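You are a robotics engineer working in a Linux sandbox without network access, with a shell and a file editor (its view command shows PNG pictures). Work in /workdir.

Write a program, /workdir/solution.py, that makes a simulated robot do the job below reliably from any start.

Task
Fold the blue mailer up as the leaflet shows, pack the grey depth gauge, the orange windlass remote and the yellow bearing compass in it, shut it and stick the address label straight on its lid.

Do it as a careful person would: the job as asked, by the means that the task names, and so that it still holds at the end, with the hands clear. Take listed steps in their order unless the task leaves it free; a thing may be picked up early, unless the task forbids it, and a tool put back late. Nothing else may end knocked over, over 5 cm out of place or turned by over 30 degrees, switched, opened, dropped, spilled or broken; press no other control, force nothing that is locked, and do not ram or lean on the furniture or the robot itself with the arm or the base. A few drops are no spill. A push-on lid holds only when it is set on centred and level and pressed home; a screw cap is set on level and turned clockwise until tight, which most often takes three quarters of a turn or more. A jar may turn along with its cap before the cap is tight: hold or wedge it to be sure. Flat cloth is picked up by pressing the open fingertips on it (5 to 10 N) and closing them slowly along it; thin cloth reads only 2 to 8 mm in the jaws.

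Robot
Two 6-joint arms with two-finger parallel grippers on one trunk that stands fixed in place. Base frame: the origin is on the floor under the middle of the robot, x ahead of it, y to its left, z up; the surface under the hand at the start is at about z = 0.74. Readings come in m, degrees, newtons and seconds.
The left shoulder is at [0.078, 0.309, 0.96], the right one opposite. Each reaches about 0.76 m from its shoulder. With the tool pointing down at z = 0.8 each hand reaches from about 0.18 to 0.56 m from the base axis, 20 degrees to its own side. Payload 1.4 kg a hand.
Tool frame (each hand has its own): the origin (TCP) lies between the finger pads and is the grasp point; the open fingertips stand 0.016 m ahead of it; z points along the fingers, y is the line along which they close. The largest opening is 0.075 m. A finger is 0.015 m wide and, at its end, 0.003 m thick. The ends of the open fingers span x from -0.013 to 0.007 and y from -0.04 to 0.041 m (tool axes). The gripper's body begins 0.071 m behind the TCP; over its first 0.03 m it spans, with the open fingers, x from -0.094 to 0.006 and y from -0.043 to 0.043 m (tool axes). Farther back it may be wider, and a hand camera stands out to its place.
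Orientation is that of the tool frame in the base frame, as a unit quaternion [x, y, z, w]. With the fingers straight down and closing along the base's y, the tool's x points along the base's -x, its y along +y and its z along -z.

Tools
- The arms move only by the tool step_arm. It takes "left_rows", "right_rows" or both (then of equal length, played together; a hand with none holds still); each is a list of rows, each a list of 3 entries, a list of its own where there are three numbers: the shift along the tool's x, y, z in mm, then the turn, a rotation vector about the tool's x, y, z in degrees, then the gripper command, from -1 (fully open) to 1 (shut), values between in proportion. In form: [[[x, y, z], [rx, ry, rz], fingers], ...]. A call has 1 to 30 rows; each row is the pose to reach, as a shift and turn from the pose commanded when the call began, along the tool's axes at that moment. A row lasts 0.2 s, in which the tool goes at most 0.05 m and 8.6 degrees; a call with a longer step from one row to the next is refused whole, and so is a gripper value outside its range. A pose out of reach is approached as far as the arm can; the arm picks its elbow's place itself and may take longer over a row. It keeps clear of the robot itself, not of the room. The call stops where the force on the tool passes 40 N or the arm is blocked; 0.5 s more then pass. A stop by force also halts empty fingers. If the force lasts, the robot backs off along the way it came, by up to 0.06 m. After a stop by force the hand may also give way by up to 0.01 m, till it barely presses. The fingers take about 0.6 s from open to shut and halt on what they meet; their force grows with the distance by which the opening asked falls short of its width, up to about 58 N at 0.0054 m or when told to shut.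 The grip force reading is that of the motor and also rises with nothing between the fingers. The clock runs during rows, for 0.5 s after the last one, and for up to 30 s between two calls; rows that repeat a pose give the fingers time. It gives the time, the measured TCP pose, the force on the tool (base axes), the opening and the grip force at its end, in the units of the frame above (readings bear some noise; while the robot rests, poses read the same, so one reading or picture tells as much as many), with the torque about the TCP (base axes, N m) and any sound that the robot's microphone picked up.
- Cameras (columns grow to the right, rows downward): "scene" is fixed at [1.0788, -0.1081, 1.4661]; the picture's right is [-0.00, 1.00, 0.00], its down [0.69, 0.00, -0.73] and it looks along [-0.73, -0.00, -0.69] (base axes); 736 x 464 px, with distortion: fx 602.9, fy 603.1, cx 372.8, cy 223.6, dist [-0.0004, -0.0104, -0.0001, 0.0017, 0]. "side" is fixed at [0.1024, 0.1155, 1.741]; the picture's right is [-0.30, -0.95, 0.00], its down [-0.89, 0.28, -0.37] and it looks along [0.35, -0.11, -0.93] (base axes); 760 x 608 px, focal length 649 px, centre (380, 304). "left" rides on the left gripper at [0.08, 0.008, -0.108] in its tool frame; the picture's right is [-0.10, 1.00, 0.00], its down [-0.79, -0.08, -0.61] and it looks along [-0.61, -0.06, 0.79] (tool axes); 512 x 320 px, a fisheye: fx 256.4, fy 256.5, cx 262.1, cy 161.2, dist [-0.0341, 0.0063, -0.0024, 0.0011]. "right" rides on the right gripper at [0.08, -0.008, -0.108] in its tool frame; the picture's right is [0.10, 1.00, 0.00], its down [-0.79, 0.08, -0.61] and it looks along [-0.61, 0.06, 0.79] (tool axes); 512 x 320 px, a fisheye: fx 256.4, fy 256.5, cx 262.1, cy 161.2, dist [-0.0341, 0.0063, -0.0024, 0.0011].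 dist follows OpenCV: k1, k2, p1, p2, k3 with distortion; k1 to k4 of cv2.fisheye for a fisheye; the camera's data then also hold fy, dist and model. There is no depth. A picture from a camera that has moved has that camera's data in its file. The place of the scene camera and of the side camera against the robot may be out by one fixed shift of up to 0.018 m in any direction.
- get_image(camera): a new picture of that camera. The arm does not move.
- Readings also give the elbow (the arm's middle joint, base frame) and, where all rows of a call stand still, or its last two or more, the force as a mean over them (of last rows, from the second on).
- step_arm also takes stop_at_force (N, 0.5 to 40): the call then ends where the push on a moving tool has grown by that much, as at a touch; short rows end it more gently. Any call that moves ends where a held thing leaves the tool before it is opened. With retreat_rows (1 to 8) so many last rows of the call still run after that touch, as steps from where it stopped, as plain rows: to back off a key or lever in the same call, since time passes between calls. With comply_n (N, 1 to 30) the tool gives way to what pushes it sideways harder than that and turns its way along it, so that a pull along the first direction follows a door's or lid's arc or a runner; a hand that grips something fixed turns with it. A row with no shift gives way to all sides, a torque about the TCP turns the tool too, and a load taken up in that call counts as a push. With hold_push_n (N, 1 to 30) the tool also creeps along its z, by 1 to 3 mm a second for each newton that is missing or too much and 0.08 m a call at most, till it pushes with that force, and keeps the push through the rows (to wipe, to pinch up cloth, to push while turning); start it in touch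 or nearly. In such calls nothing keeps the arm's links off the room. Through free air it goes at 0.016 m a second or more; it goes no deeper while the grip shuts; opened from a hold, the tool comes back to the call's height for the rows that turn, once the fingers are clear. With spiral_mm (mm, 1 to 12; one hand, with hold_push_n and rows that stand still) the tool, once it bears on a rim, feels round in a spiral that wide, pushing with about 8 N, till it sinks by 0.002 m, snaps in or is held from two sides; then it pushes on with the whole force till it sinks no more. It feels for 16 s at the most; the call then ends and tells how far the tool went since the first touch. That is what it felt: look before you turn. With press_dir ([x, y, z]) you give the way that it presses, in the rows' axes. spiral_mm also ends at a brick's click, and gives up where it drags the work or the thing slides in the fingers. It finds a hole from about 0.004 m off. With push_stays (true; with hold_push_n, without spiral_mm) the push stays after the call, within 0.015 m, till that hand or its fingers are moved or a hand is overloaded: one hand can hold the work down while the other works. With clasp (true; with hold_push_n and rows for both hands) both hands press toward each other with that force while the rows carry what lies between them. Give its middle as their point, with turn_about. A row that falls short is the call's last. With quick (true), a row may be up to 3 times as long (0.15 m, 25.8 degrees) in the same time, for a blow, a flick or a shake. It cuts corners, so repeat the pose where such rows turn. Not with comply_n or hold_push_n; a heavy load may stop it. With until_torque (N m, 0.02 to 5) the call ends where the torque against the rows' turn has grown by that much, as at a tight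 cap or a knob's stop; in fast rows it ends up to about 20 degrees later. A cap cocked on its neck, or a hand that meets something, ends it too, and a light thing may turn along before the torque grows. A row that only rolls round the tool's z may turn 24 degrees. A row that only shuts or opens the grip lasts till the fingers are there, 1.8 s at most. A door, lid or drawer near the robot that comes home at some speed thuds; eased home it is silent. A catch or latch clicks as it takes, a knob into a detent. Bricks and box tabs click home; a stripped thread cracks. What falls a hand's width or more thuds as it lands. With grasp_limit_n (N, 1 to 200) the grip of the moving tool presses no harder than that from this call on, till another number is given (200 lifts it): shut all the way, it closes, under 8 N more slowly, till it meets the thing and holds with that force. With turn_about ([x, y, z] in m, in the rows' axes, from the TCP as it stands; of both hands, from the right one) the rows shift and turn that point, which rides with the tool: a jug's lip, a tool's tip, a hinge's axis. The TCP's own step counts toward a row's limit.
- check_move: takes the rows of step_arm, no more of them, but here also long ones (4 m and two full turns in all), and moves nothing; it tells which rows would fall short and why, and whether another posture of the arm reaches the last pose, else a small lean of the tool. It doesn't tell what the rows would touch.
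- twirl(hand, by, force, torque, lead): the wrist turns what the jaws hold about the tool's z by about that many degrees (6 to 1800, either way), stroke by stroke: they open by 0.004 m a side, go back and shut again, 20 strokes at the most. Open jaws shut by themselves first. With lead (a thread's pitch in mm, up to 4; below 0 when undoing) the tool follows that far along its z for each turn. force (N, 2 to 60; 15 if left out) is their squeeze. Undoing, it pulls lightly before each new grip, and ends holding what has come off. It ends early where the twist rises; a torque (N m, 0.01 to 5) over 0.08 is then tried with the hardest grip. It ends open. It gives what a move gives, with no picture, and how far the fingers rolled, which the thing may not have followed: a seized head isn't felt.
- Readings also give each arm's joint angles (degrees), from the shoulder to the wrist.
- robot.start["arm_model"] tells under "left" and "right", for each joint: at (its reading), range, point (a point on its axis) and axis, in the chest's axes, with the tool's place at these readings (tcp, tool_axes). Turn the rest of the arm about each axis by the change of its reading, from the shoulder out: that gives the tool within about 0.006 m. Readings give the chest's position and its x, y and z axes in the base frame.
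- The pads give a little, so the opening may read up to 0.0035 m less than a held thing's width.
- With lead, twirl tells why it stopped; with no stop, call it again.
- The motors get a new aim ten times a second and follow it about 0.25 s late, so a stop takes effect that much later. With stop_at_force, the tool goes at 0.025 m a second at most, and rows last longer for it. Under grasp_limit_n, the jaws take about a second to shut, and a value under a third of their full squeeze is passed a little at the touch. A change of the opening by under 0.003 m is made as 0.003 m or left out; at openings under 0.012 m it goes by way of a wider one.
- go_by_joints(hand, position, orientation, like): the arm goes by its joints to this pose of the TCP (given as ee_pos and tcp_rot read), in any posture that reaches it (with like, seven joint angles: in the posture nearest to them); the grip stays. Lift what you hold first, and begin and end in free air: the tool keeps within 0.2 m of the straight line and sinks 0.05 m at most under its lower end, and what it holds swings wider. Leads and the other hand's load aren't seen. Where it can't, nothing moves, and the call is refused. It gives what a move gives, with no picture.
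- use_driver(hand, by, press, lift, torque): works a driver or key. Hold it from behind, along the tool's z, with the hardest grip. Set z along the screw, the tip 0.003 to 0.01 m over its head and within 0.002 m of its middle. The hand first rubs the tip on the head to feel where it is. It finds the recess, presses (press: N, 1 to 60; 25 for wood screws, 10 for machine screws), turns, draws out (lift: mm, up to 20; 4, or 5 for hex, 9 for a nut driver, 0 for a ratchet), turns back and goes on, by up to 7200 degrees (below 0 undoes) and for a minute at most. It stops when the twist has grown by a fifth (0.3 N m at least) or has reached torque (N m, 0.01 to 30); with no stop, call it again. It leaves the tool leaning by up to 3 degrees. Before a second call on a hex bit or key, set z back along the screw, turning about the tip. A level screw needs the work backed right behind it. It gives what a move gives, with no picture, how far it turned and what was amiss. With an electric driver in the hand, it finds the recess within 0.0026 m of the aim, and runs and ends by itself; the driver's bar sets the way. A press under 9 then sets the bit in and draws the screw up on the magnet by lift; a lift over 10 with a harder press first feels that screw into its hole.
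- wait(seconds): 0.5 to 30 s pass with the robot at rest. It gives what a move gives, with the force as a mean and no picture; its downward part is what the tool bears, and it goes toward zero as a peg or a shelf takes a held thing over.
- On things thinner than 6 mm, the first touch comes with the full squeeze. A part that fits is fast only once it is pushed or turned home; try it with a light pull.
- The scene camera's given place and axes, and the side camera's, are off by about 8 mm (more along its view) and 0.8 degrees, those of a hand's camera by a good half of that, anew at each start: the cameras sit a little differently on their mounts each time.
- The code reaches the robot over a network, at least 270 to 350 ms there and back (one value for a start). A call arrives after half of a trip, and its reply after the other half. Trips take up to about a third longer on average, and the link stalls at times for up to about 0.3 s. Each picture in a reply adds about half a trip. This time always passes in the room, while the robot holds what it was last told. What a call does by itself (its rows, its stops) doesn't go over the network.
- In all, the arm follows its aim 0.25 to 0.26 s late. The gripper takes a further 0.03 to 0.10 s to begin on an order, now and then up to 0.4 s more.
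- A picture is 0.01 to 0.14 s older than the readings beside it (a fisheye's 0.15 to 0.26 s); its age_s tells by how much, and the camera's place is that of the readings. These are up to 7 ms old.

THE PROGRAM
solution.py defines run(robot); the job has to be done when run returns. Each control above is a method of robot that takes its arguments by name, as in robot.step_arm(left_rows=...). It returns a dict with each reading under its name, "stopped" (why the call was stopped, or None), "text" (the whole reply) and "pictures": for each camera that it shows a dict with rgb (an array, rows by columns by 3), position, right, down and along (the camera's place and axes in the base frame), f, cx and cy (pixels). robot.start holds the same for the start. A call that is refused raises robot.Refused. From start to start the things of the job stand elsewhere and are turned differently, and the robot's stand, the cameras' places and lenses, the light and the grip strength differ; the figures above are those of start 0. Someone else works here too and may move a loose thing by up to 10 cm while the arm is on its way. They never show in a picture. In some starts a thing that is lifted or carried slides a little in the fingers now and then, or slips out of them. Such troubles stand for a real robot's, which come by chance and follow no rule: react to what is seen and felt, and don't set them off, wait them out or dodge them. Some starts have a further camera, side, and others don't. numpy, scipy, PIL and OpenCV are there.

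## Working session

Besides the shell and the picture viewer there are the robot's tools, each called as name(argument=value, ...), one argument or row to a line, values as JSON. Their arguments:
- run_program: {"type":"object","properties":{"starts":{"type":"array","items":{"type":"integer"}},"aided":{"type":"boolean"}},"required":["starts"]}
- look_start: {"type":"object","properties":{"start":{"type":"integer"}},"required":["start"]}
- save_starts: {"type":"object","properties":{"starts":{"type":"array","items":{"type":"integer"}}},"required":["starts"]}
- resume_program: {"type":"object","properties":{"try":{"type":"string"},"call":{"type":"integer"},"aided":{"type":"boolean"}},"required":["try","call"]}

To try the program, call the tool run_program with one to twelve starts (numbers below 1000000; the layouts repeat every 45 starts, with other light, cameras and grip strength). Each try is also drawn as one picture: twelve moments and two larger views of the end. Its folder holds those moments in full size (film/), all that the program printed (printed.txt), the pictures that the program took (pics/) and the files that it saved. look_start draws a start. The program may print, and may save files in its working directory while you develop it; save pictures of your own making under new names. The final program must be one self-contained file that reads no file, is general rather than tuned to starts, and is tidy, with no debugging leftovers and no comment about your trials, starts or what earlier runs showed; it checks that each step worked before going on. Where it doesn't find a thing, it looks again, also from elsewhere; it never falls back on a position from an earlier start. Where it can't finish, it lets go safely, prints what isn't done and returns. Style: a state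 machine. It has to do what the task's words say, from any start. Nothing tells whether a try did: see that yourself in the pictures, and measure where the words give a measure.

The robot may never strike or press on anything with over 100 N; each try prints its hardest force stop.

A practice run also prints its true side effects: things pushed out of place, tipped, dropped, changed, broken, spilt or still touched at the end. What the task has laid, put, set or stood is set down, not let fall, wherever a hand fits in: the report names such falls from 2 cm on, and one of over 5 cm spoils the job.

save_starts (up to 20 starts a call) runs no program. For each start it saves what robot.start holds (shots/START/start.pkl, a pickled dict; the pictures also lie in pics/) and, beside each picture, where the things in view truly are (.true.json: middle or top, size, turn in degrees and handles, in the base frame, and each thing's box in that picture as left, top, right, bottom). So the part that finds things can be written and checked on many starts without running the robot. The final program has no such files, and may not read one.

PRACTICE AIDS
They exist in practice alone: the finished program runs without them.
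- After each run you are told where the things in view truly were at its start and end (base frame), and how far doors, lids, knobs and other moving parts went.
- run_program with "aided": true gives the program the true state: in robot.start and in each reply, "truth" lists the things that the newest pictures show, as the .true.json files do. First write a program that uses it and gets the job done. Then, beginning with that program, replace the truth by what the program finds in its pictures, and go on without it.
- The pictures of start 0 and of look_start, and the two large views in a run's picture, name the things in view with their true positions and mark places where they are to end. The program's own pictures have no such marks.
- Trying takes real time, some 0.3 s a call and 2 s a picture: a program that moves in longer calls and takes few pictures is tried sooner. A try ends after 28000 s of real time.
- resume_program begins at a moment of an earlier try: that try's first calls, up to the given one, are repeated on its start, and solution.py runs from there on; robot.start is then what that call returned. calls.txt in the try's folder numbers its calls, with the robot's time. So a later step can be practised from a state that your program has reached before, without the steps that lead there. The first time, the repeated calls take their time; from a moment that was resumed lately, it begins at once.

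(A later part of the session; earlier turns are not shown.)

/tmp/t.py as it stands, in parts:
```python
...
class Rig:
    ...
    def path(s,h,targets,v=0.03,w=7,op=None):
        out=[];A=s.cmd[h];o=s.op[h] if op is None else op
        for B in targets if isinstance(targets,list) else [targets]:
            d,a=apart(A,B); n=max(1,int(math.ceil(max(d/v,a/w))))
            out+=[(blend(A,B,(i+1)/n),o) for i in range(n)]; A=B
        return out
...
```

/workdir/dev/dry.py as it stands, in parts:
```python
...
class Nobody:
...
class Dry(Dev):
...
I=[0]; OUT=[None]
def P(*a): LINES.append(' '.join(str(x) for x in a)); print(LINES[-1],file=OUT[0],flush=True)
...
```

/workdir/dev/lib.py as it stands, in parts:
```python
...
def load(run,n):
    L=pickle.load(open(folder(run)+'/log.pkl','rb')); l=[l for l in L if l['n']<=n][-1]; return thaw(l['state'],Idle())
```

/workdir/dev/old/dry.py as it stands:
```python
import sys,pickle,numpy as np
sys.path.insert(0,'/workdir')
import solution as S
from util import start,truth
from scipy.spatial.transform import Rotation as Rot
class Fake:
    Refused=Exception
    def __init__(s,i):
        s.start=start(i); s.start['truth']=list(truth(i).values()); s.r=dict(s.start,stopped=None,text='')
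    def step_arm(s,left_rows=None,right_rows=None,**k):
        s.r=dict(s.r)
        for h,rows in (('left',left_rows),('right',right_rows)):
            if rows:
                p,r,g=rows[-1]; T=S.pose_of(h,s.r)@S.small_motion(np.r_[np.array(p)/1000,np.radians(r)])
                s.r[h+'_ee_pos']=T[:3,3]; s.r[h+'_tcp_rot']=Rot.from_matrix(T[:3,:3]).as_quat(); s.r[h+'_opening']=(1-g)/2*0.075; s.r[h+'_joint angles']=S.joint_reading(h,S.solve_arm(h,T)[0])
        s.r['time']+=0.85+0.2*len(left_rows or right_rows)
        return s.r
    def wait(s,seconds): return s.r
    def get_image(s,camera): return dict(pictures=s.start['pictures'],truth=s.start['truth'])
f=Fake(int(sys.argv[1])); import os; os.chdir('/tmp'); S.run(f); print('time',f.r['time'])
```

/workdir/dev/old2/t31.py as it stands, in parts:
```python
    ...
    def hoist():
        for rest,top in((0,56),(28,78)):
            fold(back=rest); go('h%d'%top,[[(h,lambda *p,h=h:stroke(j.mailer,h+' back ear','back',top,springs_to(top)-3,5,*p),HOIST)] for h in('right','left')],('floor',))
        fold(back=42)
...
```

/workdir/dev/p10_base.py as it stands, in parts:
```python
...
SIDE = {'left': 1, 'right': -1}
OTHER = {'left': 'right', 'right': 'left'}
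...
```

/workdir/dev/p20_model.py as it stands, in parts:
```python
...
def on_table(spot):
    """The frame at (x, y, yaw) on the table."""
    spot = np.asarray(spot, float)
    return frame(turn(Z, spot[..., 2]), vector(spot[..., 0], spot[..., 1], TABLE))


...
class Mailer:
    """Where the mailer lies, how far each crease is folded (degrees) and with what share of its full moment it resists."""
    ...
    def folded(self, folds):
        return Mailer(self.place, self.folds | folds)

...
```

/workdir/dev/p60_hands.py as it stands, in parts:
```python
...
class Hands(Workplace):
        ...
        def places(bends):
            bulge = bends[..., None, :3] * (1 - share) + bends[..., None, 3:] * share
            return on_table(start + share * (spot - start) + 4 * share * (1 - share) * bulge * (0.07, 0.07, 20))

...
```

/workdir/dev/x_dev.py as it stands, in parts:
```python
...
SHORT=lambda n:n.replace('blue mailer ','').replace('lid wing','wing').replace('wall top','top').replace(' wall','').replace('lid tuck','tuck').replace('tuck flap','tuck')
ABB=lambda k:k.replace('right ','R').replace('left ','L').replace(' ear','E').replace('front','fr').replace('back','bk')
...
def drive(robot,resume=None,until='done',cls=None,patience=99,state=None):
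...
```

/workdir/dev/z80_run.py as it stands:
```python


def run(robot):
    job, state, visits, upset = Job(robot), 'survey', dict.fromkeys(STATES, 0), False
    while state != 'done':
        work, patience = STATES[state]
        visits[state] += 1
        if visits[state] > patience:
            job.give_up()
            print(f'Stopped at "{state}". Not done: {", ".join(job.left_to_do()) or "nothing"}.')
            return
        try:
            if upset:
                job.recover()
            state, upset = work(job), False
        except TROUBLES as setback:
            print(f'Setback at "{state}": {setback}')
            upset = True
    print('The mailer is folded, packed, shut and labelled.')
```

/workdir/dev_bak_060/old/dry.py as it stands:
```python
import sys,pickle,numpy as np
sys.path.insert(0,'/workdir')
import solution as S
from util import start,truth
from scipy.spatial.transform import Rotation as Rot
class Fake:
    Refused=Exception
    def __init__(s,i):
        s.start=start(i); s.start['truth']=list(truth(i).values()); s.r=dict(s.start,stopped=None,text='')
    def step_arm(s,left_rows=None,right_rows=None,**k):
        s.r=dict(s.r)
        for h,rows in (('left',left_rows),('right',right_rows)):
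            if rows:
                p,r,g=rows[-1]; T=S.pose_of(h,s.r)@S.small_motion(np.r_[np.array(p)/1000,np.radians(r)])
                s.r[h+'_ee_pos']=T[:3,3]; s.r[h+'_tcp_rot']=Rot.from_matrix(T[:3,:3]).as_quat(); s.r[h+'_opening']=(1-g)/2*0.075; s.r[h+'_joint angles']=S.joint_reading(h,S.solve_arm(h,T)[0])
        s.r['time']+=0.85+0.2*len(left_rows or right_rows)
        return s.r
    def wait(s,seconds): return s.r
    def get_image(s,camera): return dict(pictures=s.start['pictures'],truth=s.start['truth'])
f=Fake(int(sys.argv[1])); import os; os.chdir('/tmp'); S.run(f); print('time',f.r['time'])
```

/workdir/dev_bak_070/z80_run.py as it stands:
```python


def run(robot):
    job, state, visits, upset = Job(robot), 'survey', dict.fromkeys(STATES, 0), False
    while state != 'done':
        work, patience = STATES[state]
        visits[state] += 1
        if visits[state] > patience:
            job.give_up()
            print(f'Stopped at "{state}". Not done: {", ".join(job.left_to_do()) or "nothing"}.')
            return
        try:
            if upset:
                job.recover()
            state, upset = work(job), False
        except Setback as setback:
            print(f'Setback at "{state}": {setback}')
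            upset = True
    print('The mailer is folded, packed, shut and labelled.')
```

```bash
cd /workdir/dev; export OMP_NUM_THREADS=1 OPENBLAS_NUM_THREADS=1; cat lib.py | head -40; cat > t110.py <<'E'
import sys; mode=sys.argv[1]; sys.argv=sys.argv[:1]
from dry import *
class T(Dry):
    bad=0
    def survey(j):
        Dry.survey(j); B=j.places['board']
        j.mailer=Mailer(on_table((.381,-.119,-2.5)),{'back':43,'front':87,'left inner':14,'right inner':18}|{s+e:87 for s in SIDE for e in(' front ear',' back ear')}); return 'lock the walls'
    def look(j,views,*a,**k):
        if j.hoist and j.bad<1 and 'back' in k.get('doubts',{}):
            j.bad+=1; j.mailer=j.mailer.folded({OTHER[j.hoist.hand]+' '+mode+' ear':78}); P('  ear 78')
        return Dry.look(j,views)
I[0]=28; OUT[0]=sys.stdout
j,state,sets=drive(Nobody(28),cls=T,until='fetch an item',patience=9)
print(state,sets)
E
(timeout 560 python3 t110.py back > /tmp/b.txt 2>&1 &) ; timeout 560 python3 t110.py front > /tmp/f.txt 2>&1; sleep 5; cat /tmp/b.txt | cut -c1-200; echo ------; cat /tmp/f.txt | cut -c1-200
```

```text
from util import *
import time
for f in sorted(glob.glob('/workdir/dev/p[0-7][0-9]_*.py'))+['/workdir/dev/x_dev.py']: exec(compile(open(f).read(),f,'exec'))
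def true_mailer(T):
    m=[t for t in T if t['name']=='blue mailer'][0]
    return Mailer(frame(turn(Z,m['yaw']+90),(m['centre'][0],m['centre'][1],0.74)),{SHORT(t['name']):t['now'] for t in T if 'now' in t})
def overlay(view,mailer,scale=1,im=None):
    im=cv2.resize(view.rgb,None,fx=scale,fy=scale,interpolation=cv2.INTER_CUBIC) if im is None else im
    i,p,o,b=visible_edges(view,mailer.frames())
    for a,bb in zip((view.project(p)+0.5)*scale-0.5,b): cv2.circle(im,tuple(int(v) for v in a.round()),0 if scale<2 else 1,(255,0,255) if bb else (255,255,0),-1)
    return im
def tile(ims,n,name='a'):
    h=max(i.shape[0] for i in ims); w=max(i.shape[1] for i in ims)
    ims=[np.pad(i,((0,h-i.shape[0]),(0,w-i.shape[1]),(0,0))) for i in ims]
    while len(ims)%n: ims.append(0*ims[0])
    save(name,np.vstack([np.hstack(ims[j:j+n]) for j in range(0,len(ims),n)]))
def draw(steps,axes=(0,2),scale=1100,W=300,H=330,centre=(0.02,0.13),every=1):
    ims=[]
    for s in steps[::every]:
        if s.card is None: continue
        im=np.full((H,W,3),255,np.uint8); B=inverse(s.card.place)
        px=lambda p:np.stack([(p[...,axes[0]]-centre[0])*scale+W/2,H/2-(p[...,axes[1]]-centre[1])*scale],-1).round().astype(np.int32)
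        for n,m in zip(NAMES,s.card.frames()):
            o=PANELS[n][3]; cv2.polylines(im,[px(carry(B@m,vector(o[:,0],o[:,1],CARD/2)))],True,(0,0,255) if n in s.touch else(160,160,220),1)
        for b in moved_balls(B@s.pose,SHUT_HAND+scaled(JAW,s.opening)[...,None]*(0,.5,0,0)): cv2.circle(im,tuple(int(v) for v in px(b)),max(1,int(b[3]*scale)),(60,60,60),1)
        a=carry(B,s.at); cv2.line(im,tuple(int(v) for v in px(a)),tuple(int(v) for v in px(a+turned(B,s.force)*0.01)),(255,0,0),2)
        cv2.putText(im,'%.0f'%(1000*s.opening),(3,14),0,0.5,(0,0,0),1); ims.append(im)
    return ims
def folder(run): return sorted(glob.glob('/workdir/runs/%s*'%run),key=len)[0]
class Replay:
    start={}; truth={}; fresh={}; n=0
    def __init__(s,pics): s.pics=pics
    def get_image(s,camera): return dict(pictures={camera:s.pics[camera]})
def logs(run):
    L=pickle.load(open(folder(run)+'/log.pkl','rb'))
    F=sorted((f for f in glob.glob(folder(run)+'/pics/*.png') if not os.path.basename(f).startswith('000')),key=lambda f:int(os.path.basename(f).split('_')[0]))
    G=[l for l in L if 'cam' in l]
    if len(F)!=len(G): print('pics',len(F),'log',len(G))
    for l,f in zip(G[::-1],F[::-1]): l['run']=run; l['file']=f
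    return L
# 0 survey t0 cpu1 | 
edge 0.16999999999999998
# 0 lock the walls t0 cpu1 | 
# 0 hoist the back t0 cpu1 | 
  choose 0.9 l [0.11, 0.023, -26.878, -0.936]  help 1.9 [-0.02, -0.14, -95.43, 12.14, 0.05] 18s
  ear 78
# 15 lock the walls t0 cpu19 | 
# 15 fold the ears t0 cpu19 | 
  SETBACK 15 there is no room beside the hand that holds the back wall fold_ears/crank_over/begin
# 22 fold the ears t0 cpu21 | 
  choose 0.5 r [0.108, 0.02, 9.689, 0.662] [0.5 2.  2.  1.9 2.  0.5 1.7 0.8] help 1.6 [-0.01, 0.14, 70.32, 16.11, 0.06] 4s
# 35 lock the walls t0 cpu25 | 
# 35 hoist the back t0 cpu25 | 
  choose 0.9 l [0.11, 0.022, -26.753, -0.312]  help 1.9 [-0.02, -0.15, 89.26, -40.0, 0.05] 18s
# 49 lock the walls t0 cpu43 | 
# 57 lock the walls t0 cpu46 | 
# 77 lock the walls t0 cpu52 | 
  choose -0.9 l [-0.024, 0.018, 113.581, 35.854, 45.0, 62.01, 57.826, 44.6] [-0.2  2.   2.  -0.9 -0.8  2.   1.4  1.1] 2s
  station 1.0 (0.368 -0.161 -1) l 4s
  choose 1.1 r [-0.042, 0.022, -15.585, -0.385]  4s
  slide True (0.368 -0.161 -1) -> (0.368 -0.161 -1)
  choose 0.8 l [-0.031, 0.018, -6.272, 42.896, -22.399, 40.246, 46.174, -18.379]  help 0.8 [-0.04, 0.02, -14.22, -0.04] 5s
# 104 lock the walls t0 cpu67 | 
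  choose 0.7 l [0.02, -36.347, 24.052]  help 0.7 [-0.03, 0.02, -18.33, -0.35] 10s
# 130 lock the walls t0 cpu77 | 
fetch an item ['15 fold the ears: there is no room beside the hand that holds the back wall']
------
# 0 survey t0 cpu1 | 
edge 0.16999999999999998
# 0 lock the walls t0 cpu1 | 
# 0 hoist the back t0 cpu1 | 
  choose 0.9 l [0.11, 0.023, -26.878, -0.936]  help 1.9 [-0.02, -0.14, -95.43, 12.14, 0.05] 18s
  ear 78
# 15 lock the walls t0 cpu19 | 
# 15 fold the ears t0 cpu19 | 
# 23 lock the walls t0 cpu21 | 
# 31 lock the walls t0 cpu24 | 
# 51 lock the walls t0 cpu30 | 
  choose -1.3 l [-0.026, 0.016, 60.53, -3.634, -34.088, -88.982, -49.066, -42.011] [ 2.   2.   2.  -1.3  2.   2.  -1.3 -0.3] 2s
  station 0.8 (0.332 -0.137 -1) l 4s
  choose 0.9 r [0.019, 0.026, -35.191, -0.541]  4s
  slide True (0.332 -0.137 -1) -> (0.332 -0.137 -1)
  choose 0.2 l [-0.007, 0.021, -10.605, 43.283, -20.877, -3.947, 19.345, -32.103] [2.9 1.2 2.  0.9 1.6 2.  1.5 0.9] help 0.2 [-0.04, 0.02, -11.5, -0.52] 20s
# 78 lock the walls t0 cpu61 | 
  choose 0.2 l [-0.008, -16.396, 24.98] [2.7 0.2 2.  1.1 2.  0.2] help 0.2 [-0.04, 0.02, -11.37, -0.84] 10s
  station 1.4 (0.372 -0.075 -0) l 9s
  choose 0.9 r [0.019, 0.026, -35.002, -0.564]  4s
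  slide True (0.372 -0.075 -0) -> (0.372 -0.075 -0)
  choose 0.9 l [0.004, -29.135, 23.941]  help 0.9 [-0.03, 0.03, -17.62, -0.99] 9s
# 116 lock the walls t0 cpu93 | 
fetch an item []
```

```bash
cd /workdir/dev; cat p60_hands.py
```

```text
# ---------------------------------------------------------------- choosing hands and places, and doing the folds

ROOMY, TIGHT = 0.7, 0.45
EITHER = (-1, 1)
ANY_LEAN = [(-180, 180), (-50, 50), (-45, 45)]
BACK_EAR_GRIP = [(0.08, 0.115), (0.02, 0.047), (-90, 120), EITHER]
WALL_GRIP = [(-0.042, 0.03), (0.022, 0.045), (-46, 46), EITHER]
FRONT_GRIP = [(-0.08, 0.08), (0.022, 0.04), (-46, 46), EITHER]
ANY_PUSH = [(0.016, 0.022)] + 2 * [(-180, 180), (-58, 58), (-45, 45)]
INNER_GRIP = [(-0.045, 0.045), (0.025, 0.052), (-100, 100), EITHER]
ROLL = [(-0.03, 0.025), (-45, 10), (14, 30)]
SEAT = [(-0.02, 0.02), EITHER, (-25, 25), (-14, 14), (0.004, 0.05)]


def card_balls(mailer):
    """The mailer's cut edges as balls in its own frame."""
    index = np.flatnonzero(SAMPLE_CUT & ~SAMPLE_SLIT)[::2]
    points = carry(mailer.at(np.eye(4)).frames()[SAMPLE_PANEL[index]], vector(*SAMPLE_PLACE[index].T, CARD / 2))
    return vector(*points.T, CARD / 2)


def hands_for(name):
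    """Both hands, first the one on that panel's side."""
    return ('left', 'right') if name.startswith('left') else ('right', 'left')


def either(hands, build, bounds):
    """The options to do one errand with one of these hands."""
    return [[Errand(hand, build, bounds)] for hand in hands]


class Hoist:
    """A hand that holds the back wall up by an ear: its step to do so, and its steps to leave or to ease the wall down."""

    def __init__(self, hand, steps):
        start, last = steps['enter'][-1], steps['work'][-1]
        self.hand, self.leave, self.extra = hand, steps['leave'], 0
        self.hold = Step(last.pose, CARD, -8 * Z, told=0, moment=last.moment)
        self.down = steps['work'][::-1] + [Step(start.pose, CARD, card=start.card, told=0)]

    def further(self, mailer, degrees):
        """Aims to hold the wall that much higher."""
        motion = Flap(mailer, 'back').folding(degrees)
        self.hold, self.leave = self.hold.moved(motion), [step.moved(motion) for step in self.leave]
        self.extra += degrees


class Hands(Workplace):
    """Plans manoeuvres and carries them out.

    An option is a list of errands: the first is to be done now, the others must be possible at the same place.
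    """

    def __init__(self, robot):
        super().__init__(robot)
        self.wish = None        # the spot where the mailer had best lie
        self.cramped = 0        # how often in a row no room was found; then other spots and closer shaves are tried
        self.unsure = {}        # ranges of the folds that were worked on and are not yet measured
        self.letting_go = None  # the hand that helps with one errand, and its steps to leave the mailer
        self.hoist = None       # while a hand holds the back wall up
        self.carrier = None     # the hand that carries an item or the label

    def free_hands(self, first='left'):
        busy = self.hoist.hand if self.hoist else self.carrier
        return [hand for hand in (first, OTHER[first]) if hand != busy]

    def states_of(self, worker):
        """A function that gives the states through which a worker takes the mailer, wherever that then lies."""
        folds = [step.card.folds for step in worker().steps][::-2]
        return lambda: [self.mailer] + [self.mailer.folded(state) for state in folds[::-1]]

    def bearing_down(self, press=15):
        """Makes the errands on which the other hand could hold the mailer still for a worker."""
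        def hold(worker):
            pushes, states, hand = worker().steps, self.states_of(worker), OTHER[worker.hand]
            if not self.locked:
                return [Errand(hand, lambda *p: bear_down(states(), pushes, press, *p), [
                    (-0.05, 0.06 if self.mailer.folds['back'] > 3 else 0.24), (-0.16, 0.16), (-180, 180), (-40, 40), (0.035, 0.07)])]
            side = hand if hand in self.locked else self.locked[0]
            return [Errand(hand, lambda *p: wall_grip(states(), side, 12, *p), WALL_GRIP),
                    Errand(hand, lambda *p: wall_grip(states(), 'front', 10, *p), FRONT_GRIP)][:len(self.locked)]
        return hold

    def roomiest(self, errands, other, enough=ROOMY):
        """The plan for the first of the errands that has room, else the best one."""
        plans = []
        for errand in errands:
            plans.append(self.plan(errand, other))
            if plans[-1].margin > enough:
                break
        return max(plans, key=lambda plan: plan.margin)

    def team(self, errand, hold):
        """The least margin and the plans of a worker and its helper, who take turns to make room for each other."""
        teams, other = [], None
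        for attempt in range(3):
            worker = self.plan(errand, other)
            if worker.margin < 0 and other is None:
                return worker.margin, worker, None
            helper = self.roomiest(hold(worker), self.sweep(worker))
            teams.append((min(worker.margin, helper.margin), worker, helper))
            if helper.margin > min(teams[0][1].margin - 0.01, ROOMY) and worker.margin > min(teams[0][1].margin - 0.15, ROOMY):
                break
            other = self.sweep(self.roomiest(hold(worker), self.sweep(worker, 0.08)) if attempt == 0 else helper)
        return max(teams, key=lambda team: team[0])

    def choose(self, options, hold=None):
        """The least margin, the errand and the helper's errand of the first option that has room, else of the best."""
        best = (-np.inf,)
        for errand, *others in options:
            if hold:
                margin, worker, helper = self.team(errand, hold)
            else:
                worker, helper = self.plan(errand, self.parked(OTHER[errand.hand])), None
                margin = worker.margin
            margin = min([margin] + [self.plan(other).margin for other in others if margin > 0])
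            best = max(best, (margin, worker, helper), key=lambda choice: choice[0])
            if margin > ROOMY:
                break
        return best

    def station(self, errands):
        """The errands' least margin with the mailer at the spot that suits them best, and that spot."""
        balls, back, start = card_balls(self.mailer), inverse(self.mailer.place), spot_of(self.mailer.place)
        cuts = np.cumsum([3] + [len(errand.bounds) for errand in errands[:-1]])
        lack = min(self.room.gaps(moved_balls(self.mailer.place, balls)).min(), 0)

        def margins(tries):
            spots, *numbers = np.split(tries, cuts, 1)
            places, halfway = on_table(spots), on_table((spots + start) / 2)
            return np.column_stack(
                [self.room.gaps(moved_balls(places, balls)).min(1) / 0.008, (spots[:, 0] - self.room.edge - 0.06) / 0.025,
                 (self.room.gaps(moved_balls(halfway, balls)).min(1) - lack) / 0.008 + 1.5]
                + [self.margins(errand.hand, errand.build(*own.T), None, places @ back) for errand, own in zip(errands, numbers)])

        wish = self.wish + bool(self.cramped) * self.random.uniform(-1, 1, 3) * (0.04, 0.05, 25)
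        bounds = [(0.26, 0.44), (wish[1] - 0.12, wish[1] + 0.1), (-55, 35)]
        best = optimise(lambda tries: merit(margins(tries), -size((tries[:, :3] - wish) / (0.15, 0.5, 80))),
                        *zip(*bounds + [bound for errand in errands for bound in errand.bounds]), self.random, 360, 8)[0]
        return margins(best[None]).min(), best[:3]

    def way_to(self, spot):
        """Places through which the mailer can slide to a spot without brushing anything, or None."""
        balls, start, share = card_balls(self.mailer), spot_of(self.mailer.place), np.linspace(0, 1, 25)[:, None]

        def places(bends):
            bulge = bends[..., None, :3] * (1 - share) + bends[..., None, 3:] * share
            return on_table(start + share * (spot - start) + 4 * share * (1 - share) * bulge * (0.07, 0.07, 20))

        def gaps(bends):
            return self.room.gaps(moved_balls(places(bends), balls)).min(-1)

        def lack(bends):
            off_table = self.room.edge + 0.05 - places(bends)[..., 0, 3]
            return np.maximum(np.maximum(wanted - gaps(bends), off_table), 0).max(-1)

        bends = np.zeros(6)
        ends = gaps(bends)[[0, -1]]
        wanted = np.minimum(0.008, np.minimum(ends[0] + 0.015 * share, ends[1] + 0.015 * (1 - share)))[:, 0]
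        if lack(bends) > 0.002:
            bends = optimise(lambda tries: -lack(tries) - 0.0015 * size(tries), [-1] * 6, [1] * 6, self.random, 80, 7)[0]
        return list(places(bends)[4::4]) if gaps(bends).min() > min(0.0045, *ends) - 0.001 else None

    def handles(self):
        """The standing flaps by which the mailer can be slid before it has a finished wall."""
        return [side + ' back ear' for side in ('right', 'left') if 65 < self.mailer.folds[side + ' back ear'] < 110]

    def slide(self, spot):
        """Slides the mailer to a spot, by a finished wall or else by a standing ear; tells whether it could.

        A back wall that is half up is held a little higher on the way: were it bent back, the lid would tip the blank over.
        """
        way = self.way_to(spot)
        if way is None:
            return False

        def states():
            back = self.mailer.folds['back']
            led = self.mailer.folded({'back': back + 6 * (20 < back < 70)})
            raised = [led.at(shift(0, 0, 0.002) @ place) for place in [self.mailer.place] + way]
            return [self.mailer] + raised + [self.mailer.at(way[-1])]

        options = [option for side in self.locked for option in either(
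            hands_for(side), lambda *p, side=side: wall_grip(states(), side, 0, *p), WALL_GRIP)]
        options = options or [option for name in self.handles() for option in either(
            hands_for(name), lambda *p, name=name: crank(self.mailer, name, [name], states(), [], 0, *p), BACK_EAR_GRIP)]
        margin, worker, _ = self.choose(options)
        if margin < 0.15:
            return False
        self.park(OTHER[worker.hand])
        steps = self.arrive(worker)
        self.grasp(worker.hand, steps)
        arm, legs = self.arms[worker.hand], steps['work'][1:-1]
        for passed, leg in zip(legs[:1] + legs, legs):
            self.motion.move(worker.hand, leg, speed=0.012, rate=3)
            lag, angle = apart(arm.pose, arm.meant)
            if lag > 0.016 or angle > 4.5:
                self.mailer = self.mailer.at(on_table(spot_of(passed.card.place)))
                self.motion.move(worker.hand, passed, speed=0.012, rate=3)
                raise Setback('the mailer has caught on something')
        self.motion.settle([worker.hand])
        self.mailer = steps['work'][-1].card
        self.motion.move(worker.hand, steps['work'][-1:] + steps['leave'], speed=0.015, slips=3)
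        self.look(self.eyes.views(worker.hand, 'scene'), 0.007, 3, dict.fromkeys([] if self.locked else legs[0].touch, 5))
        return True

    def prepare(self, options, hold=None):
        """Plans an errand and its helper, if need be after sliding the mailer to where there is room for them."""
        margin, worker, helper = self.choose(options, hold)
        if margin < TIGHT and (self.locked or self.handles()) and self.mailer.folds['lid'] < 60:
            stations = []
            for errands in 3 * options:
                stations.append(self.station(errands))
                if max(stations, key=lambda station: station[0])[0] > (ROOMY if len(stations) < len(options) else TIGHT):
                    break
            for better, spot in sorted(stations, key=lambda station: -station[0]):
                if better > margin + 0.1 and self.slide(spot):
                    margin, worker, helper = self.choose(options, hold)
                    break
        self.cramped = 0 if margin > max(0.05 - 0.15 * self.cramped, -0.55) else self.cramped + 1
        if self.cramped:
            raise Setback('there is no room for the hands')
        return worker, helper

    def arrive(self, errand, doubts=(), held=None):
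        """Takes a hand to the start of its errand, looks at the mailer again, and gives the manoeuvre."""
        first, before = errand()['hover'][0], self.mailer.place
        self.travel(errand.hand, first.pose, first.told, held)
        self.look(self.eyes.views(errand.hand, 'scene'), doubts=doubts)
        way, angle = apart(before, self.mailer.place)
        if way > 0.012 or angle > 5:
            raise Setback('the mailer has moved')
        steps = errand()
        self.motion.move(errand.hand, steps['hover'])
        self.motion.settle([errand.hand])
        return steps

    def mistrust(self, names):
        """Notes that these panels, or those that carry them, may not stand as they were thought to."""
        for name in (set(names) | {PANELS[name][0] for name in names}) & set(NAMES[1:]) - set(self.fast_panels()):
            angle = self.mailer.folds[name]
            self.unsure[name] = (min(angle - 5, max(angle - 25, 0)), angle + 25)

    def grasp(self, hand, steps, force=25, thinnest=0.001):
        self.motion.move(hand, steps['enter'], speed=0.006)
        for limit in sorted({25, force}) if steps['shut'] else ():
            self.motion.move(hand, steps['shut'], grasp_limit_n=limit)
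            if self.arms[hand].opening < thinnest:
                self.mistrust(steps['enter'][-1].touch)
                raise Setback('the fingers hold nothing')

    def begin(self, options, hold=None, doubts=()):
        """Plans one of the options, sets the helper on if it has one, and takes the worker to its start."""
        if self.hoist:
            busy = self.hoist.hand
            worker = self.roomiest([errand for errand, *_ in options if errand.hand != busy], self.posture(busy))
            if worker.margin < 0.05:
                self.cramped = 1
                raise Setback('there is no room beside the hand that holds the back wall')
            return worker, self.arrive(worker, doubts)
        worker, helper = self.prepare(options, hold)
        self.park(worker.hand if helper else OTHER[worker.hand])
        if helper:
            steps = self.arrive(helper)
            self.grasp(helper.hand, steps)
            self.motion.move(helper.hand, steps['work'][-1], speed=0.008)
            self.letting_go = helper.hand, steps['leave']
        return worker, self.arrive(worker, doubts)

    def let_go(self):
        if self.letting_go:
            (hand, steps), self.letting_go = self.letting_go, None
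            self.motion.move(hand, steps, speed=0.015, slips=3)

    def end_hoist(self):
        if self.hoist:
            self.letting_go, self.hoist = (self.hoist.hand, self.hoist.leave), None
        self.let_go()

    def lower_hoist(self):
        """Eases the back wall down before letting go of it: were it to spring back, the lid would tip the blank over."""
        hoist, self.hoist = self.hoist, None
        self.unsure['back'] = (30, 90)
        self.motion.move(hoist.hand, hoist.down, speed=0.012, slips=3)
        self.mailer = self.mailer.folded({'back': hoist.down[-1].card.folds['back']})
        self.withdraw(hoist.hand)
        self.park(hoist.hand)

    def verify(self, hand, expected):
        """Lets go of the mailer and measures the folds that were worked on."""
        self.mailer = self.mailer.folded(expected)
        self.let_go()
        self.measure(self.free_hands(hand), self.unsure)
        self.unsure = {}

    def withdraw(self, hand):
        """Frees a hand from whatever it was doing, far enough for its fingers to be clear of a wall between them."""
        arm, card = self.arms[hand], self.mailer.frames()
        pose, squeezing = arm.pose, arm.grip < arm.opening - 0.0008
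        opening = min(arm.opening + 0.018, OPEN) if squeezing else arm.opening

        def margin(tool):
            joints, stretch = arm.true.solve(tool)
            margins = self.room.margins(Posture(arm, joints, opening), card, self.posture(OTHER[hand]))
            return min(margins.min(), stretch / 5, 1.3)

        if squeezing or arm.load.any() or margin(pose) < 1.3 or carry(pose, (0, 0, TIP))[2] < TABLE + 0.075:
            ways = [length * unit(Z * up - pose[:3, 2]) for length in (0.08, 0.045) for up in (0, 0.6, 3)]
            away = max((shift(*way) @ pose for way in ways), key=margin)
            self.motion.move(hand, [Step(pose, opening)] * 3 + [Step(away, opening)], speed=0.012, slips=3, grasp_limit_n=200)

    def recover(self):
        """After a setback: takes the hands away and looks how things stand."""
        if self.mailer is None:
            return
        helper, self.letting_go = self.letting_go and self.letting_go[0], None
        if self.hoist and self.arms[self.hoist.hand].opening < 0.001:
            helper, self.hoist = self.hoist.hand, None
            self.unsure['back'] = (30, 90)
        if self.hoist and not self.cramped:
            self.motion.move(self.hoist.hand, self.hoist.hold, speed=0.008, slips=3)
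        free = self.free_hands(OTHER[helper or 'right'])
        for hand in free:
            self.withdraw(hand)
        for hand in free:
            self.park(hand)
        if self.hoist and self.cramped:
            self.lower_hoist()
        if self.eyes.calibrated:
            middle = carry(self.mailer.place, 0.03 * Z)
            self.look([self.behold(free[self.random.integers(len(free))], middle), self.eyes.view('scene')], 0.01, 4,
                      ranges=self.unsure)
            self.measure(free, self.unsure)
            self.unsure = {}

    def pinch(self, name, along):
        """Creases a flat flap, so that its edge stands off the table."""
        worker, steps = self.begin(self.pinching(name, along))
        hand, rest = worker.hand, self.mailer.folds[name]
        self.unsure = {name: (0, 40)}
        self.motion.move(hand, steps['land'], speed=0.004)
        self.motion.move(hand, steps['squeeze'], grasp_limit_n=8)
        for part in (steps['lift'][:4], steps['lift'][4:]):
            self.motion.move(hand, part, grasp_limit_n=8, rate=3)
        caught = self.arms[hand].opening > 1.5 * steps['lift'][0].told
        self.motion.wait(10 if caught else 0.5)
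        self.motion.move(hand, steps['leave'], grasp_limit_n=200, slips=3)
        self.verify(hand, {name: 0.6 * (rest + worker.numbers[3]) - 7 if caught else rest})

    def pinching(self, name, along):
        return either(hands_for(name), lambda *p: edge_pinch(self.mailer, name, *p), [along, EITHER, (-35, 35), (31, 50)])

    def push_over(self, name, along, top, press):
        """Pushes a creased flap far over, so that it springs back to upright."""
        def states():
            angles = [angle for angle in (35, 55, 75, 95, 115, 130, 139) if self.mailer.folds[name] + 5 < angle < top - 3]
            return [self.mailer] + [self.mailer.folded({name: angle}) for angle in angles + [top, 0.595 * top]]

        worker, steps = self.begin(either(hands_for(name), lambda *p: push(states(), name, name, *p), [along] + ANY_PUSH),
                                   self.bearing_down(press), {name: 3})
        hand, ears = worker.hand, [side + ' front ear' for side in SIDE if name == 'front']
        self.unsure = {name: (0, 105)} | dict.fromkeys(ears, (-25, -5))
        self.motion.move(hand, steps['enter'], speed=0.004)
        boost = self.motion.bear(hand, steps['fold'], speed=0.008)
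        self.motion.follow({hand: [steps['fold'][-1].boosted(boost)]}, speed=0.008)
        self.motion.wait(12)
        self.motion.move(hand, [step.boosted(min(boost, 1)) for step in steps['leave']], speed=0.015)
        self.verify(hand, {name: 0.595 * top} | dict.fromkeys(ears, -14))

    def cranking(self, name, crease, tops, bounds, hands, end=None, gap=0.022):
        """The options to crank a crease by a flap. A flap that leads another crease is held a little farther in,
        because card that is bent back does not spring back."""
        def build(top, *grip):
            mailer = self.mailer.folded({name: self.mailer.folds[name] + 7 * (name != crease)})
            return stroke(mailer, name, crease, top, springs_to(top) if end is None else end, 5 * (name != crease), *grip, gap=gap)

        return [option for top in tops for option in either(hands, lambda *p, top=top: build(top, *p), bounds)]

    def crank_over(self, crease, options, doubts, force=200):
        worker, steps = self.begin(options, self.bearing_down(), doubts)
        hand, top = worker.hand, steps['work'][-1].card.folds[crease]
        self.grasp(hand, steps, force)
        rest = self.mailer.folds[crease]
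        self.unsure = {crease: (min(rest, top) - 10, max(rest, 0.6 * top) + 6)}
        self.motion.move(hand, steps['work'])
        self.motion.wait(10)
        self.motion.move(hand, steps['ease'] + steps['leave'], speed=0.02, slips=3)
        self.verify(hand, {crease: top if top < rest else max(0.59 * top - (7 if crease == 'back' else 2), rest)})

    def squeeze_over(self, name, top):
        """Folds a wing far over against the lid, so that it springs back to square."""
        def build(*p):
            return squeeze([self.mailer] + bending(self.mailer, {name: top}, {name: springs_to(top)}), name, *p)

        worker, steps = self.begin(either(hands_for(name), build, [(0.185, 0.215), (0.04, 0.048), (-75, 75), (0, 25), EITHER]),
                                   self.bearing_down(), {name: 3, 'lid': 3})
        hand, count = worker.hand, 1 + int(np.argmax([step.card.folds[name] for step in steps['fold']]))
        self.unsure = {name: (30, 110)}
        self.motion.move(hand, steps['enter'], speed=0.012)
        self.motion.move(hand, steps['fold'][:count], speed=0.008, slips=3, grasp_limit_n=200)
        self.motion.wait(10)
        self.motion.move(hand, steps['fold'][count:] + steps['leave'], speed=0.012, slips=3)
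        self.verify(hand, {name: 0.58 * top})

    def raising(self, side, folds=()):
        def states():
            mailer = self.mailer.folded(dict(folds))
            rest = np.array([mailer.folds[name] for name in wall_parts(side)])
            bends = [(angle, rest[1] + 5 * give, rest[2] + 11 * give) for angle, give in
                     ((7, 0.4), (18, 0.8), (32, 1), (48, 1), (64, 1), (80, 1), (88, 1)) if angle > rest[0] + 4]
            return [mailer] + [mailer.folded(dict(zip(wall_parts(side), bend))) for bend in bends + [(48, *rest[1:])]]

        return Errand(side, lambda *p: push(states(), side + ' inner', side + ' outer', *p), [(-0.035, 0.035)] + ANY_PUSH)

    def rolling(self, side, folds=()):
        return Errand(side, lambda *p: roll(self.mailer.folded(dict(folds)), side, *p), ROLL)

    def raise_side(self, side):
        """Creases a side wall by pushing its inner wall up."""
        outer, _, inner = wall_parts(side)
        steps = self.begin([[self.raising(side)]], self.bearing_down(), {inner: 3})[1]
        self.unsure = {outer: (0, 70), inner: (0, 80)}
        self.motion.move(side, steps['enter'], speed=0.004)
        self.motion.move(side, steps['fold'], speed=0.008)
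        self.motion.wait(4)
        self.motion.move(side, steps['leave'], speed=0.015)
        self.verify(side, {outer: 45, inner: self.mailer.folds[inner] + 2})

    def roll_side(self, side):
        outer, top, inner = wall_parts(side)
        steps = self.begin([[self.rolling(side)]], self.bearing_down(), {outer: 3, inner: 3})[1]
        self.unsure, clicks = {outer: (30, 90), inner: (10, 110)}, self.motion.clicks
        self.motion.move(side, steps['enter'] + steps['bend'][:3], speed=0.01, grasp_limit_n=200)
        self.motion.follow({side: steps['bend'][3:]}, 0.004, speed=0.006, slips=3)
        self.mailer = self.mailer.folded({top: 54})
        self.motion.follow({side: steps['comb']}, 0.004, speed=0.006, slips=3)
        self.motion.wait(8)
        self.motion.follow({side: steps['squeeze']}, 0.003, speed=0.004, slips=3)
        for again, light in (([], 6), ([(steps['again'], 6)], 11)):
            for part, force in again + [(steps['shut'][:2], 50), (steps['shut'][2:], 50)] + [([step] * 2, light) for step in steps['drag']]:
                if self.motion.clicks == clicks:
                    self.motion.move(side, part, speed=0.002, slips=3, grasp_limit_n=force)
        self.motion.move(side, steps['leave'], speed=0.012, slips=3, grasp_limit_n=200)
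        self.check_lock(side, clicks)

    def seat_side(self, side):
        clicks, options = self.motion.clicks, either(hands_for(side), lambda *p: seat(self.mailer, side, *p), SEAT)
        worker, steps = self.begin(options, doubts={side + ' outer': 2})
        self.unsure = {side + ' outer': (30, 90), side + ' inner': (10, 110)}
        self.motion.move(worker.hand, steps['enter'], speed=0.008)
        for step in steps['work']:
            self.motion.move(worker.hand, [step] * 2, speed=0.003)
        self.motion.move(worker.hand, steps['leave'], speed=0.01)
        self.check_lock(side, clicks)

    def check_lock(self, side, clicks):
        """Takes a wall as locked if its tabs have clicked, and else measures how it stands."""
        standing = dict(zip(wall_parts(side), (90, 82, 98)))
        if self.motion.clicks == clicks:
            self.verify(side, standing)
            if self.mailer.folds[side + ' outer'] < 82:
                self.mailer = self.mailer.folded({side + ' top': 54, side + ' inner': 62})
            return
        self.locked.append(side)
        self.unsure = {}
        self.mailer = self.mailer.folded(standing | dict.fromkeys(ears_of(side), 90) | {'front': 88.5, 'back': 89})
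        self.end_hoist()
        self.look(self.eyes.views(*SIDE, 'scene'), 0.008, 4, {'lid': 3})
```

```bash
cd /workdir/dev; cat p[0-9][0-9]_*.py z80_run.py > /tmp/new.py; diff ../keep/final_b.py /tmp/new.py; ls ../runs | cut -d_ -f1 | sort | uniq -c | tail -15
```

```text
8a9
> import collections
2318c2319
<         self.look(self.eyes.views(worker.hand, 'scene'), 0.007, 3)
---
>         self.look(self.eyes.views(worker.hand, 'scene'), 0.007, 3, dict.fromkeys([] if self.locked else legs[0].touch, 5))
2597c2598
<         self.places = {}    # of the board, the leaflet, the label and the items that are not packed
---
>         self.places = {}   # of the board, the leaflet, the label and the items that are not packed
2599,2603c2600,2604
<         self.item = None    # the item that is being packed
<         self.put_off = []   # the items that were left for later, because they were hard to get at
<         self.grip = None    # the tool's pose in the frame of what it carries
<         self.taken = None   # the manoeuvre with which that was picked up
<         self.shuttings = 0  # how often the tuck was led in; each further try is made in another way
---
>         self.item = None   # the item that is being packed
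>         self.put_off = []  # the items that were left for later, because they were hard to get at
>         self.grip = None   # the tool's pose in the frame of what it carries
>         self.taken = None  # the manoeuvre with which that was picked up
>         self.tries = collections.Counter()  # by panel, so that a fold that has failed is tried in another way
2770a2772,2777
>     def askew_ears(self):
>         """The free ears that do not stand square. One that leans out would jam its side wall as that rises."""
>         sides = [side for side in self.free_hands('right') if self.mailer.folds[side + ' outer'] < 30]
>         ears = [side + part for part in (' front ear', ' back ear') for side in sides]
>         return [name for name in ears if abs(self.mailer.folds[name] - 90) > (7.5 if self.tries[name] < 2 else 18)]
> 
2772,2779c2779,2784
<         for name in [side + part for part in (' front ear', ' back ear') for side in ('right', 'left')]:
<             angle, along = self.mailer.folds[name], (-0.112, -0.085) if 'front' in name else (0.085, 0.112)
<             if not 76 < angle < 97:
<                 options = self.cranking(name, name, [147 if angle < 90 else 86], [along, (0.02, 0.045), (-130, 130), EITHER],
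<                                         hands_for(name), 85)
<                 self.crank_over(name, options, {name: 3}, 25)
<                 return 'fold the ears'
<         return 'lock the walls'
---
>         for name in self.askew_ears()[:1]:
>             self.tries[name] += 1
>             along, top = (-0.112, -0.085) if 'front' in name else (0.085, 0.112), 147 if self.mailer.folds[name] < 90 else 86
>             options = self.cranking(name, name, [top], [along, (0.02, 0.045), (-130, 130), EITHER], hands_for(name), 85)
>             self.crank_over(name, options, {name: 3}, 25)
>         return 'fold the ears' if self.askew_ears() else 'lock the walls'
2810a2816,2817
>         if self.askew_ears():
>             return 'fold the ears'
2814c2821,2822
<         outer, top, inner = (self.mailer.folds[name] for name in wall_parts(side))
---
>         parts = wall_parts(side)
>         outer, top, inner = (self.mailer.folds[name] for name in parts)
2819c2827
<         elif inner < 42:
---
>         elif inner < 42 and self.tries[parts[0]] % 3 < 2:
2820a2829,2831
>             if self.mailer.folds[parts[0]] < 30:
>                 self.tries[parts[0]] += 1
>                 self.measure(self.free_hands(side), dict.fromkeys(ears_of(side), (65, 100)))
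2822,2823c2833,2834
<             options = self.cranking(side + ' inner', side + ' outer', (86, 72), INNER_GRIP, [side])
<             self.crank_over(side + ' outer', options, {side + ' inner': 3}, 25)
---
>             self.tries[parts[0]] += 1
>             self.crank_over(parts[0], self.cranking(parts[2], parts[0], (86, 72), INNER_GRIP, [side]), {parts[2]: 3}, 25)
2997c3008
<         higher, hands = 3 * min(self.shuttings, 2), self.free_hands(list(SIDE)[self.shuttings % 2])
---
>         higher, hands = 3 * min(self.tries['lid'], 2), self.free_hands(list(SIDE)[self.tries['lid'] % 2])
3001c3012
<         self.shuttings += 1
---
>         self.tries['lid'] += 1
3112c3123
<     'fold the ears': (Job.fold_ears, 10),
---
>     'fold the ears': (Job.fold_ears, 14),
      1 064
      1 065
      1 066
      1 067
      1 068
      1 069
     12 070
     12 071
     12 072
      2 073
      2 074
     12 075
     12 076
      2 077
     12 078
```

```bash
cd /workdir/dev; export OMP_NUM_THREADS=1 OPENBLAS_NUM_THREADS=1; cat > t111.py <<'E'
from lib import *
for d in sorted(glob.glob('/workdir/runs/07[0-5]_*')):
    if not os.path.exists(d+'/trace.txt'): continue
    try: cp=pickle.load(open(d+'/cp.pkl','rb')); L=pickle.load(open(d+'/log.pkl','rb'))
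    except Exception as e: continue
    K=sorted(cp); out=[]
    for a,b in zip(K,K[1:]):
        if cp[a][0]=='hoist the back' and cp[b][0]!='hoist the back':
            F=cp[b][1]['mailer']['folds']; T={}
            for l in L:
                if l['n']<=b:
                    for t in l.get('truth') or []:
                        if 'now' in t: T[SHORT(t['name'])]=t['now']
            out.append(' '.join('%s %.0f/%.0f'%(ABB(s+e),F[s+e],T.get(s+e,-1)) for s in('right','left') for e in(' front ear',' back ear'))+' bk %.0f'%T.get('back',-1))
    if out: print(os.path.basename(d),out)
E
python3 t111.py
```

```text
070_start0 ['RfrE 86/86 RbkE 87/92 LfrE 88/87 LbkE 88/88 bk 42']
070_start1 ['RfrE 87/87 RbkE 92/98 LfrE 87/88 LbkE 86/86 bk 37']
070_start10 ['RfrE 89/86 RbkE 90/96 LfrE 86/87 LbkE 87/89 bk 43']
070_start11 ['RfrE 89/87 RbkE 84/91 LfrE 84/87 LbkE 85/86 bk 43']
070_start12 ['RfrE 85/86 RbkE 86/86 LfrE 87/88 LbkE 89/95 bk 43']
070_start2 ['RfrE 84/85 RbkE 88/95 LfrE 88/87 LbkE 85/87 bk 41']
070_start4 ['RfrE 86/87 RbkE 89/95 LfrE 86/88 LbkE 85/85 bk 43']
070_start6 ['RfrE 87/87 RbkE 90/97 LfrE 87/87 LbkE 87/88 bk 42']
070_start7 ['RfrE 87/87 RbkE 90/96 LfrE 86/86 LbkE 89/88 bk 42']
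070_start8 ['RfrE 87/87 RbkE 88/94 LfrE 88/88 LbkE 88/89 bk 38']
070_start9 ['RfrE 86/87 RbkE 88/94 LfrE 87/88 LbkE 88/88 bk 40']
071_start11 ['RfrE 87/88 RbkE 90/96 LfrE 85/87 LbkE 87/88 bk 44']
071_start12 ['RfrE 87/88 RbkE 86/91 LfrE 86/87 LbkE 91/90 bk 44']
071_start13 ['RfrE 84/86 RbkE 86/92 LfrE 88/88 LbkE 86/87 bk 43']
071_start2 ['RfrE 86/87 RbkE 90/97 LfrE 86/87 LbkE 85/86 bk 42']
071_start20 ['RfrE 87/87 RbkE 87/94 LfrE 89/87 LbkE 89/90 bk 43']
071_start23 ['RfrE 87/86 RbkE 85/90 LfrE 88/88 LbkE 86/86 bk 37']
071_start31 ['RfrE 87/86 RbkE 89/95 LfrE 86/87 LbkE 88/89 bk 45']
071_start36 ['RfrE 86/87 RbkE 87/93 LfrE 86/87 LbkE 90/91 bk 42']
071_start4 ['RfrE 87/87 RbkE 88/94 LfrE 87/87 LbkE 88/88 bk 41']
071_start40 ['RfrE 88/88 RbkE 91/98 LfrE 87/88 LbkE 86/87 bk 45']
071_start6 ['RfrE 86/86 RbkE 88/96 LfrE 87/87 LbkE 90/90 bk 89']
072_start12 ['RfrE 87/87 RbkE 89/95 LfrE 88/88 LbkE 89/88 bk 44']
072_start13 ['RfrE 87/87 RbkE 87/87 LfrE 85/86 LbkE 88/94 bk 40']
072_start15 ['RfrE 88/87 RbkE 90/97 LfrE 85/86 LbkE 84/85 bk 44']
072_start16 ['RfrE 88/87 RbkE 90/96 LfrE 88/87 LbkE 86/87 bk 42']
072_start18 ['RfrE 86/85 RbkE 88/95 LfrE 86/86 LbkE 90/91 bk 41']
072_start20 ['RfrE 87/87 RbkE 87/93 LfrE 87/86 LbkE 89/90 bk 41']
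072_start21 ['RfrE 86/87 RbkE 90/96 LfrE 88/87 LbkE 85/87 bk 41']
072_start22 ['RfrE 86/86 RbkE 88/94 LfrE 85/87 LbkE 88/88 bk 43']
072_start24 ['RfrE 86/86 RbkE 90/96 LfrE 85/87 LbkE 91/91 bk 43']
072_start25 ['RfrE 87/87 RbkE 88/95 LfrE 87/88 LbkE 86/86 bk 42']
072_start27 ['RfrE 86/86 RbkE 89/94 LfrE 87/87 LbkE 88/87 bk 41']
072_start33 ['RfrE 85/86 RbkE 91/97 LfrE 86/86 LbkE 91/90 bk 41']
075_start28 ['RfrE 87/86 RbkE 87/94 LfrE 88/88 LbkE 89/89 bk 44']
075_start29 ['RfrE 87/87 RbkE 87/93 LfrE 86/87 LbkE 88/88 bk 45']
075_start30 ['RfrE 86/87 RbkE 89/94 LfrE 87/87 LbkE 90/91 bk 44']
075_start32 ['RfrE 86/86 RbkE 87/86 LfrE 87/86 LbkE 89/95 bk 40']
075_start34 ['RfrE 87/87 RbkE 89/95 LfrE 89/87 LbkE 89/90 bk 43']
075_start35 ['RfrE 86/87 RbkE 90/97 LfrE 89/87 LbkE 88/87 bk 42']
075_start37 ['RfrE 87/88 RbkE 88/95 LfrE 87/87 LbkE 87/87 bk 44']
075_start38 ['RfrE 87/86 RbkE 87/88 LfrE 86/87 LbkE 90/96 bk 36']
075_start41 ['RfrE 87/87 RbkE 89/95 LfrE 86/87 LbkE 90/90 bk 41']
075_start42 ['RfrE 85/86 RbkE 89/95 LfrE 88/87 LbkE 85/87 bk 41']
075_start43 ['RfrE 86/87 RbkE 90/96 LfrE 86/87 LbkE 88/88 bk 33']
```

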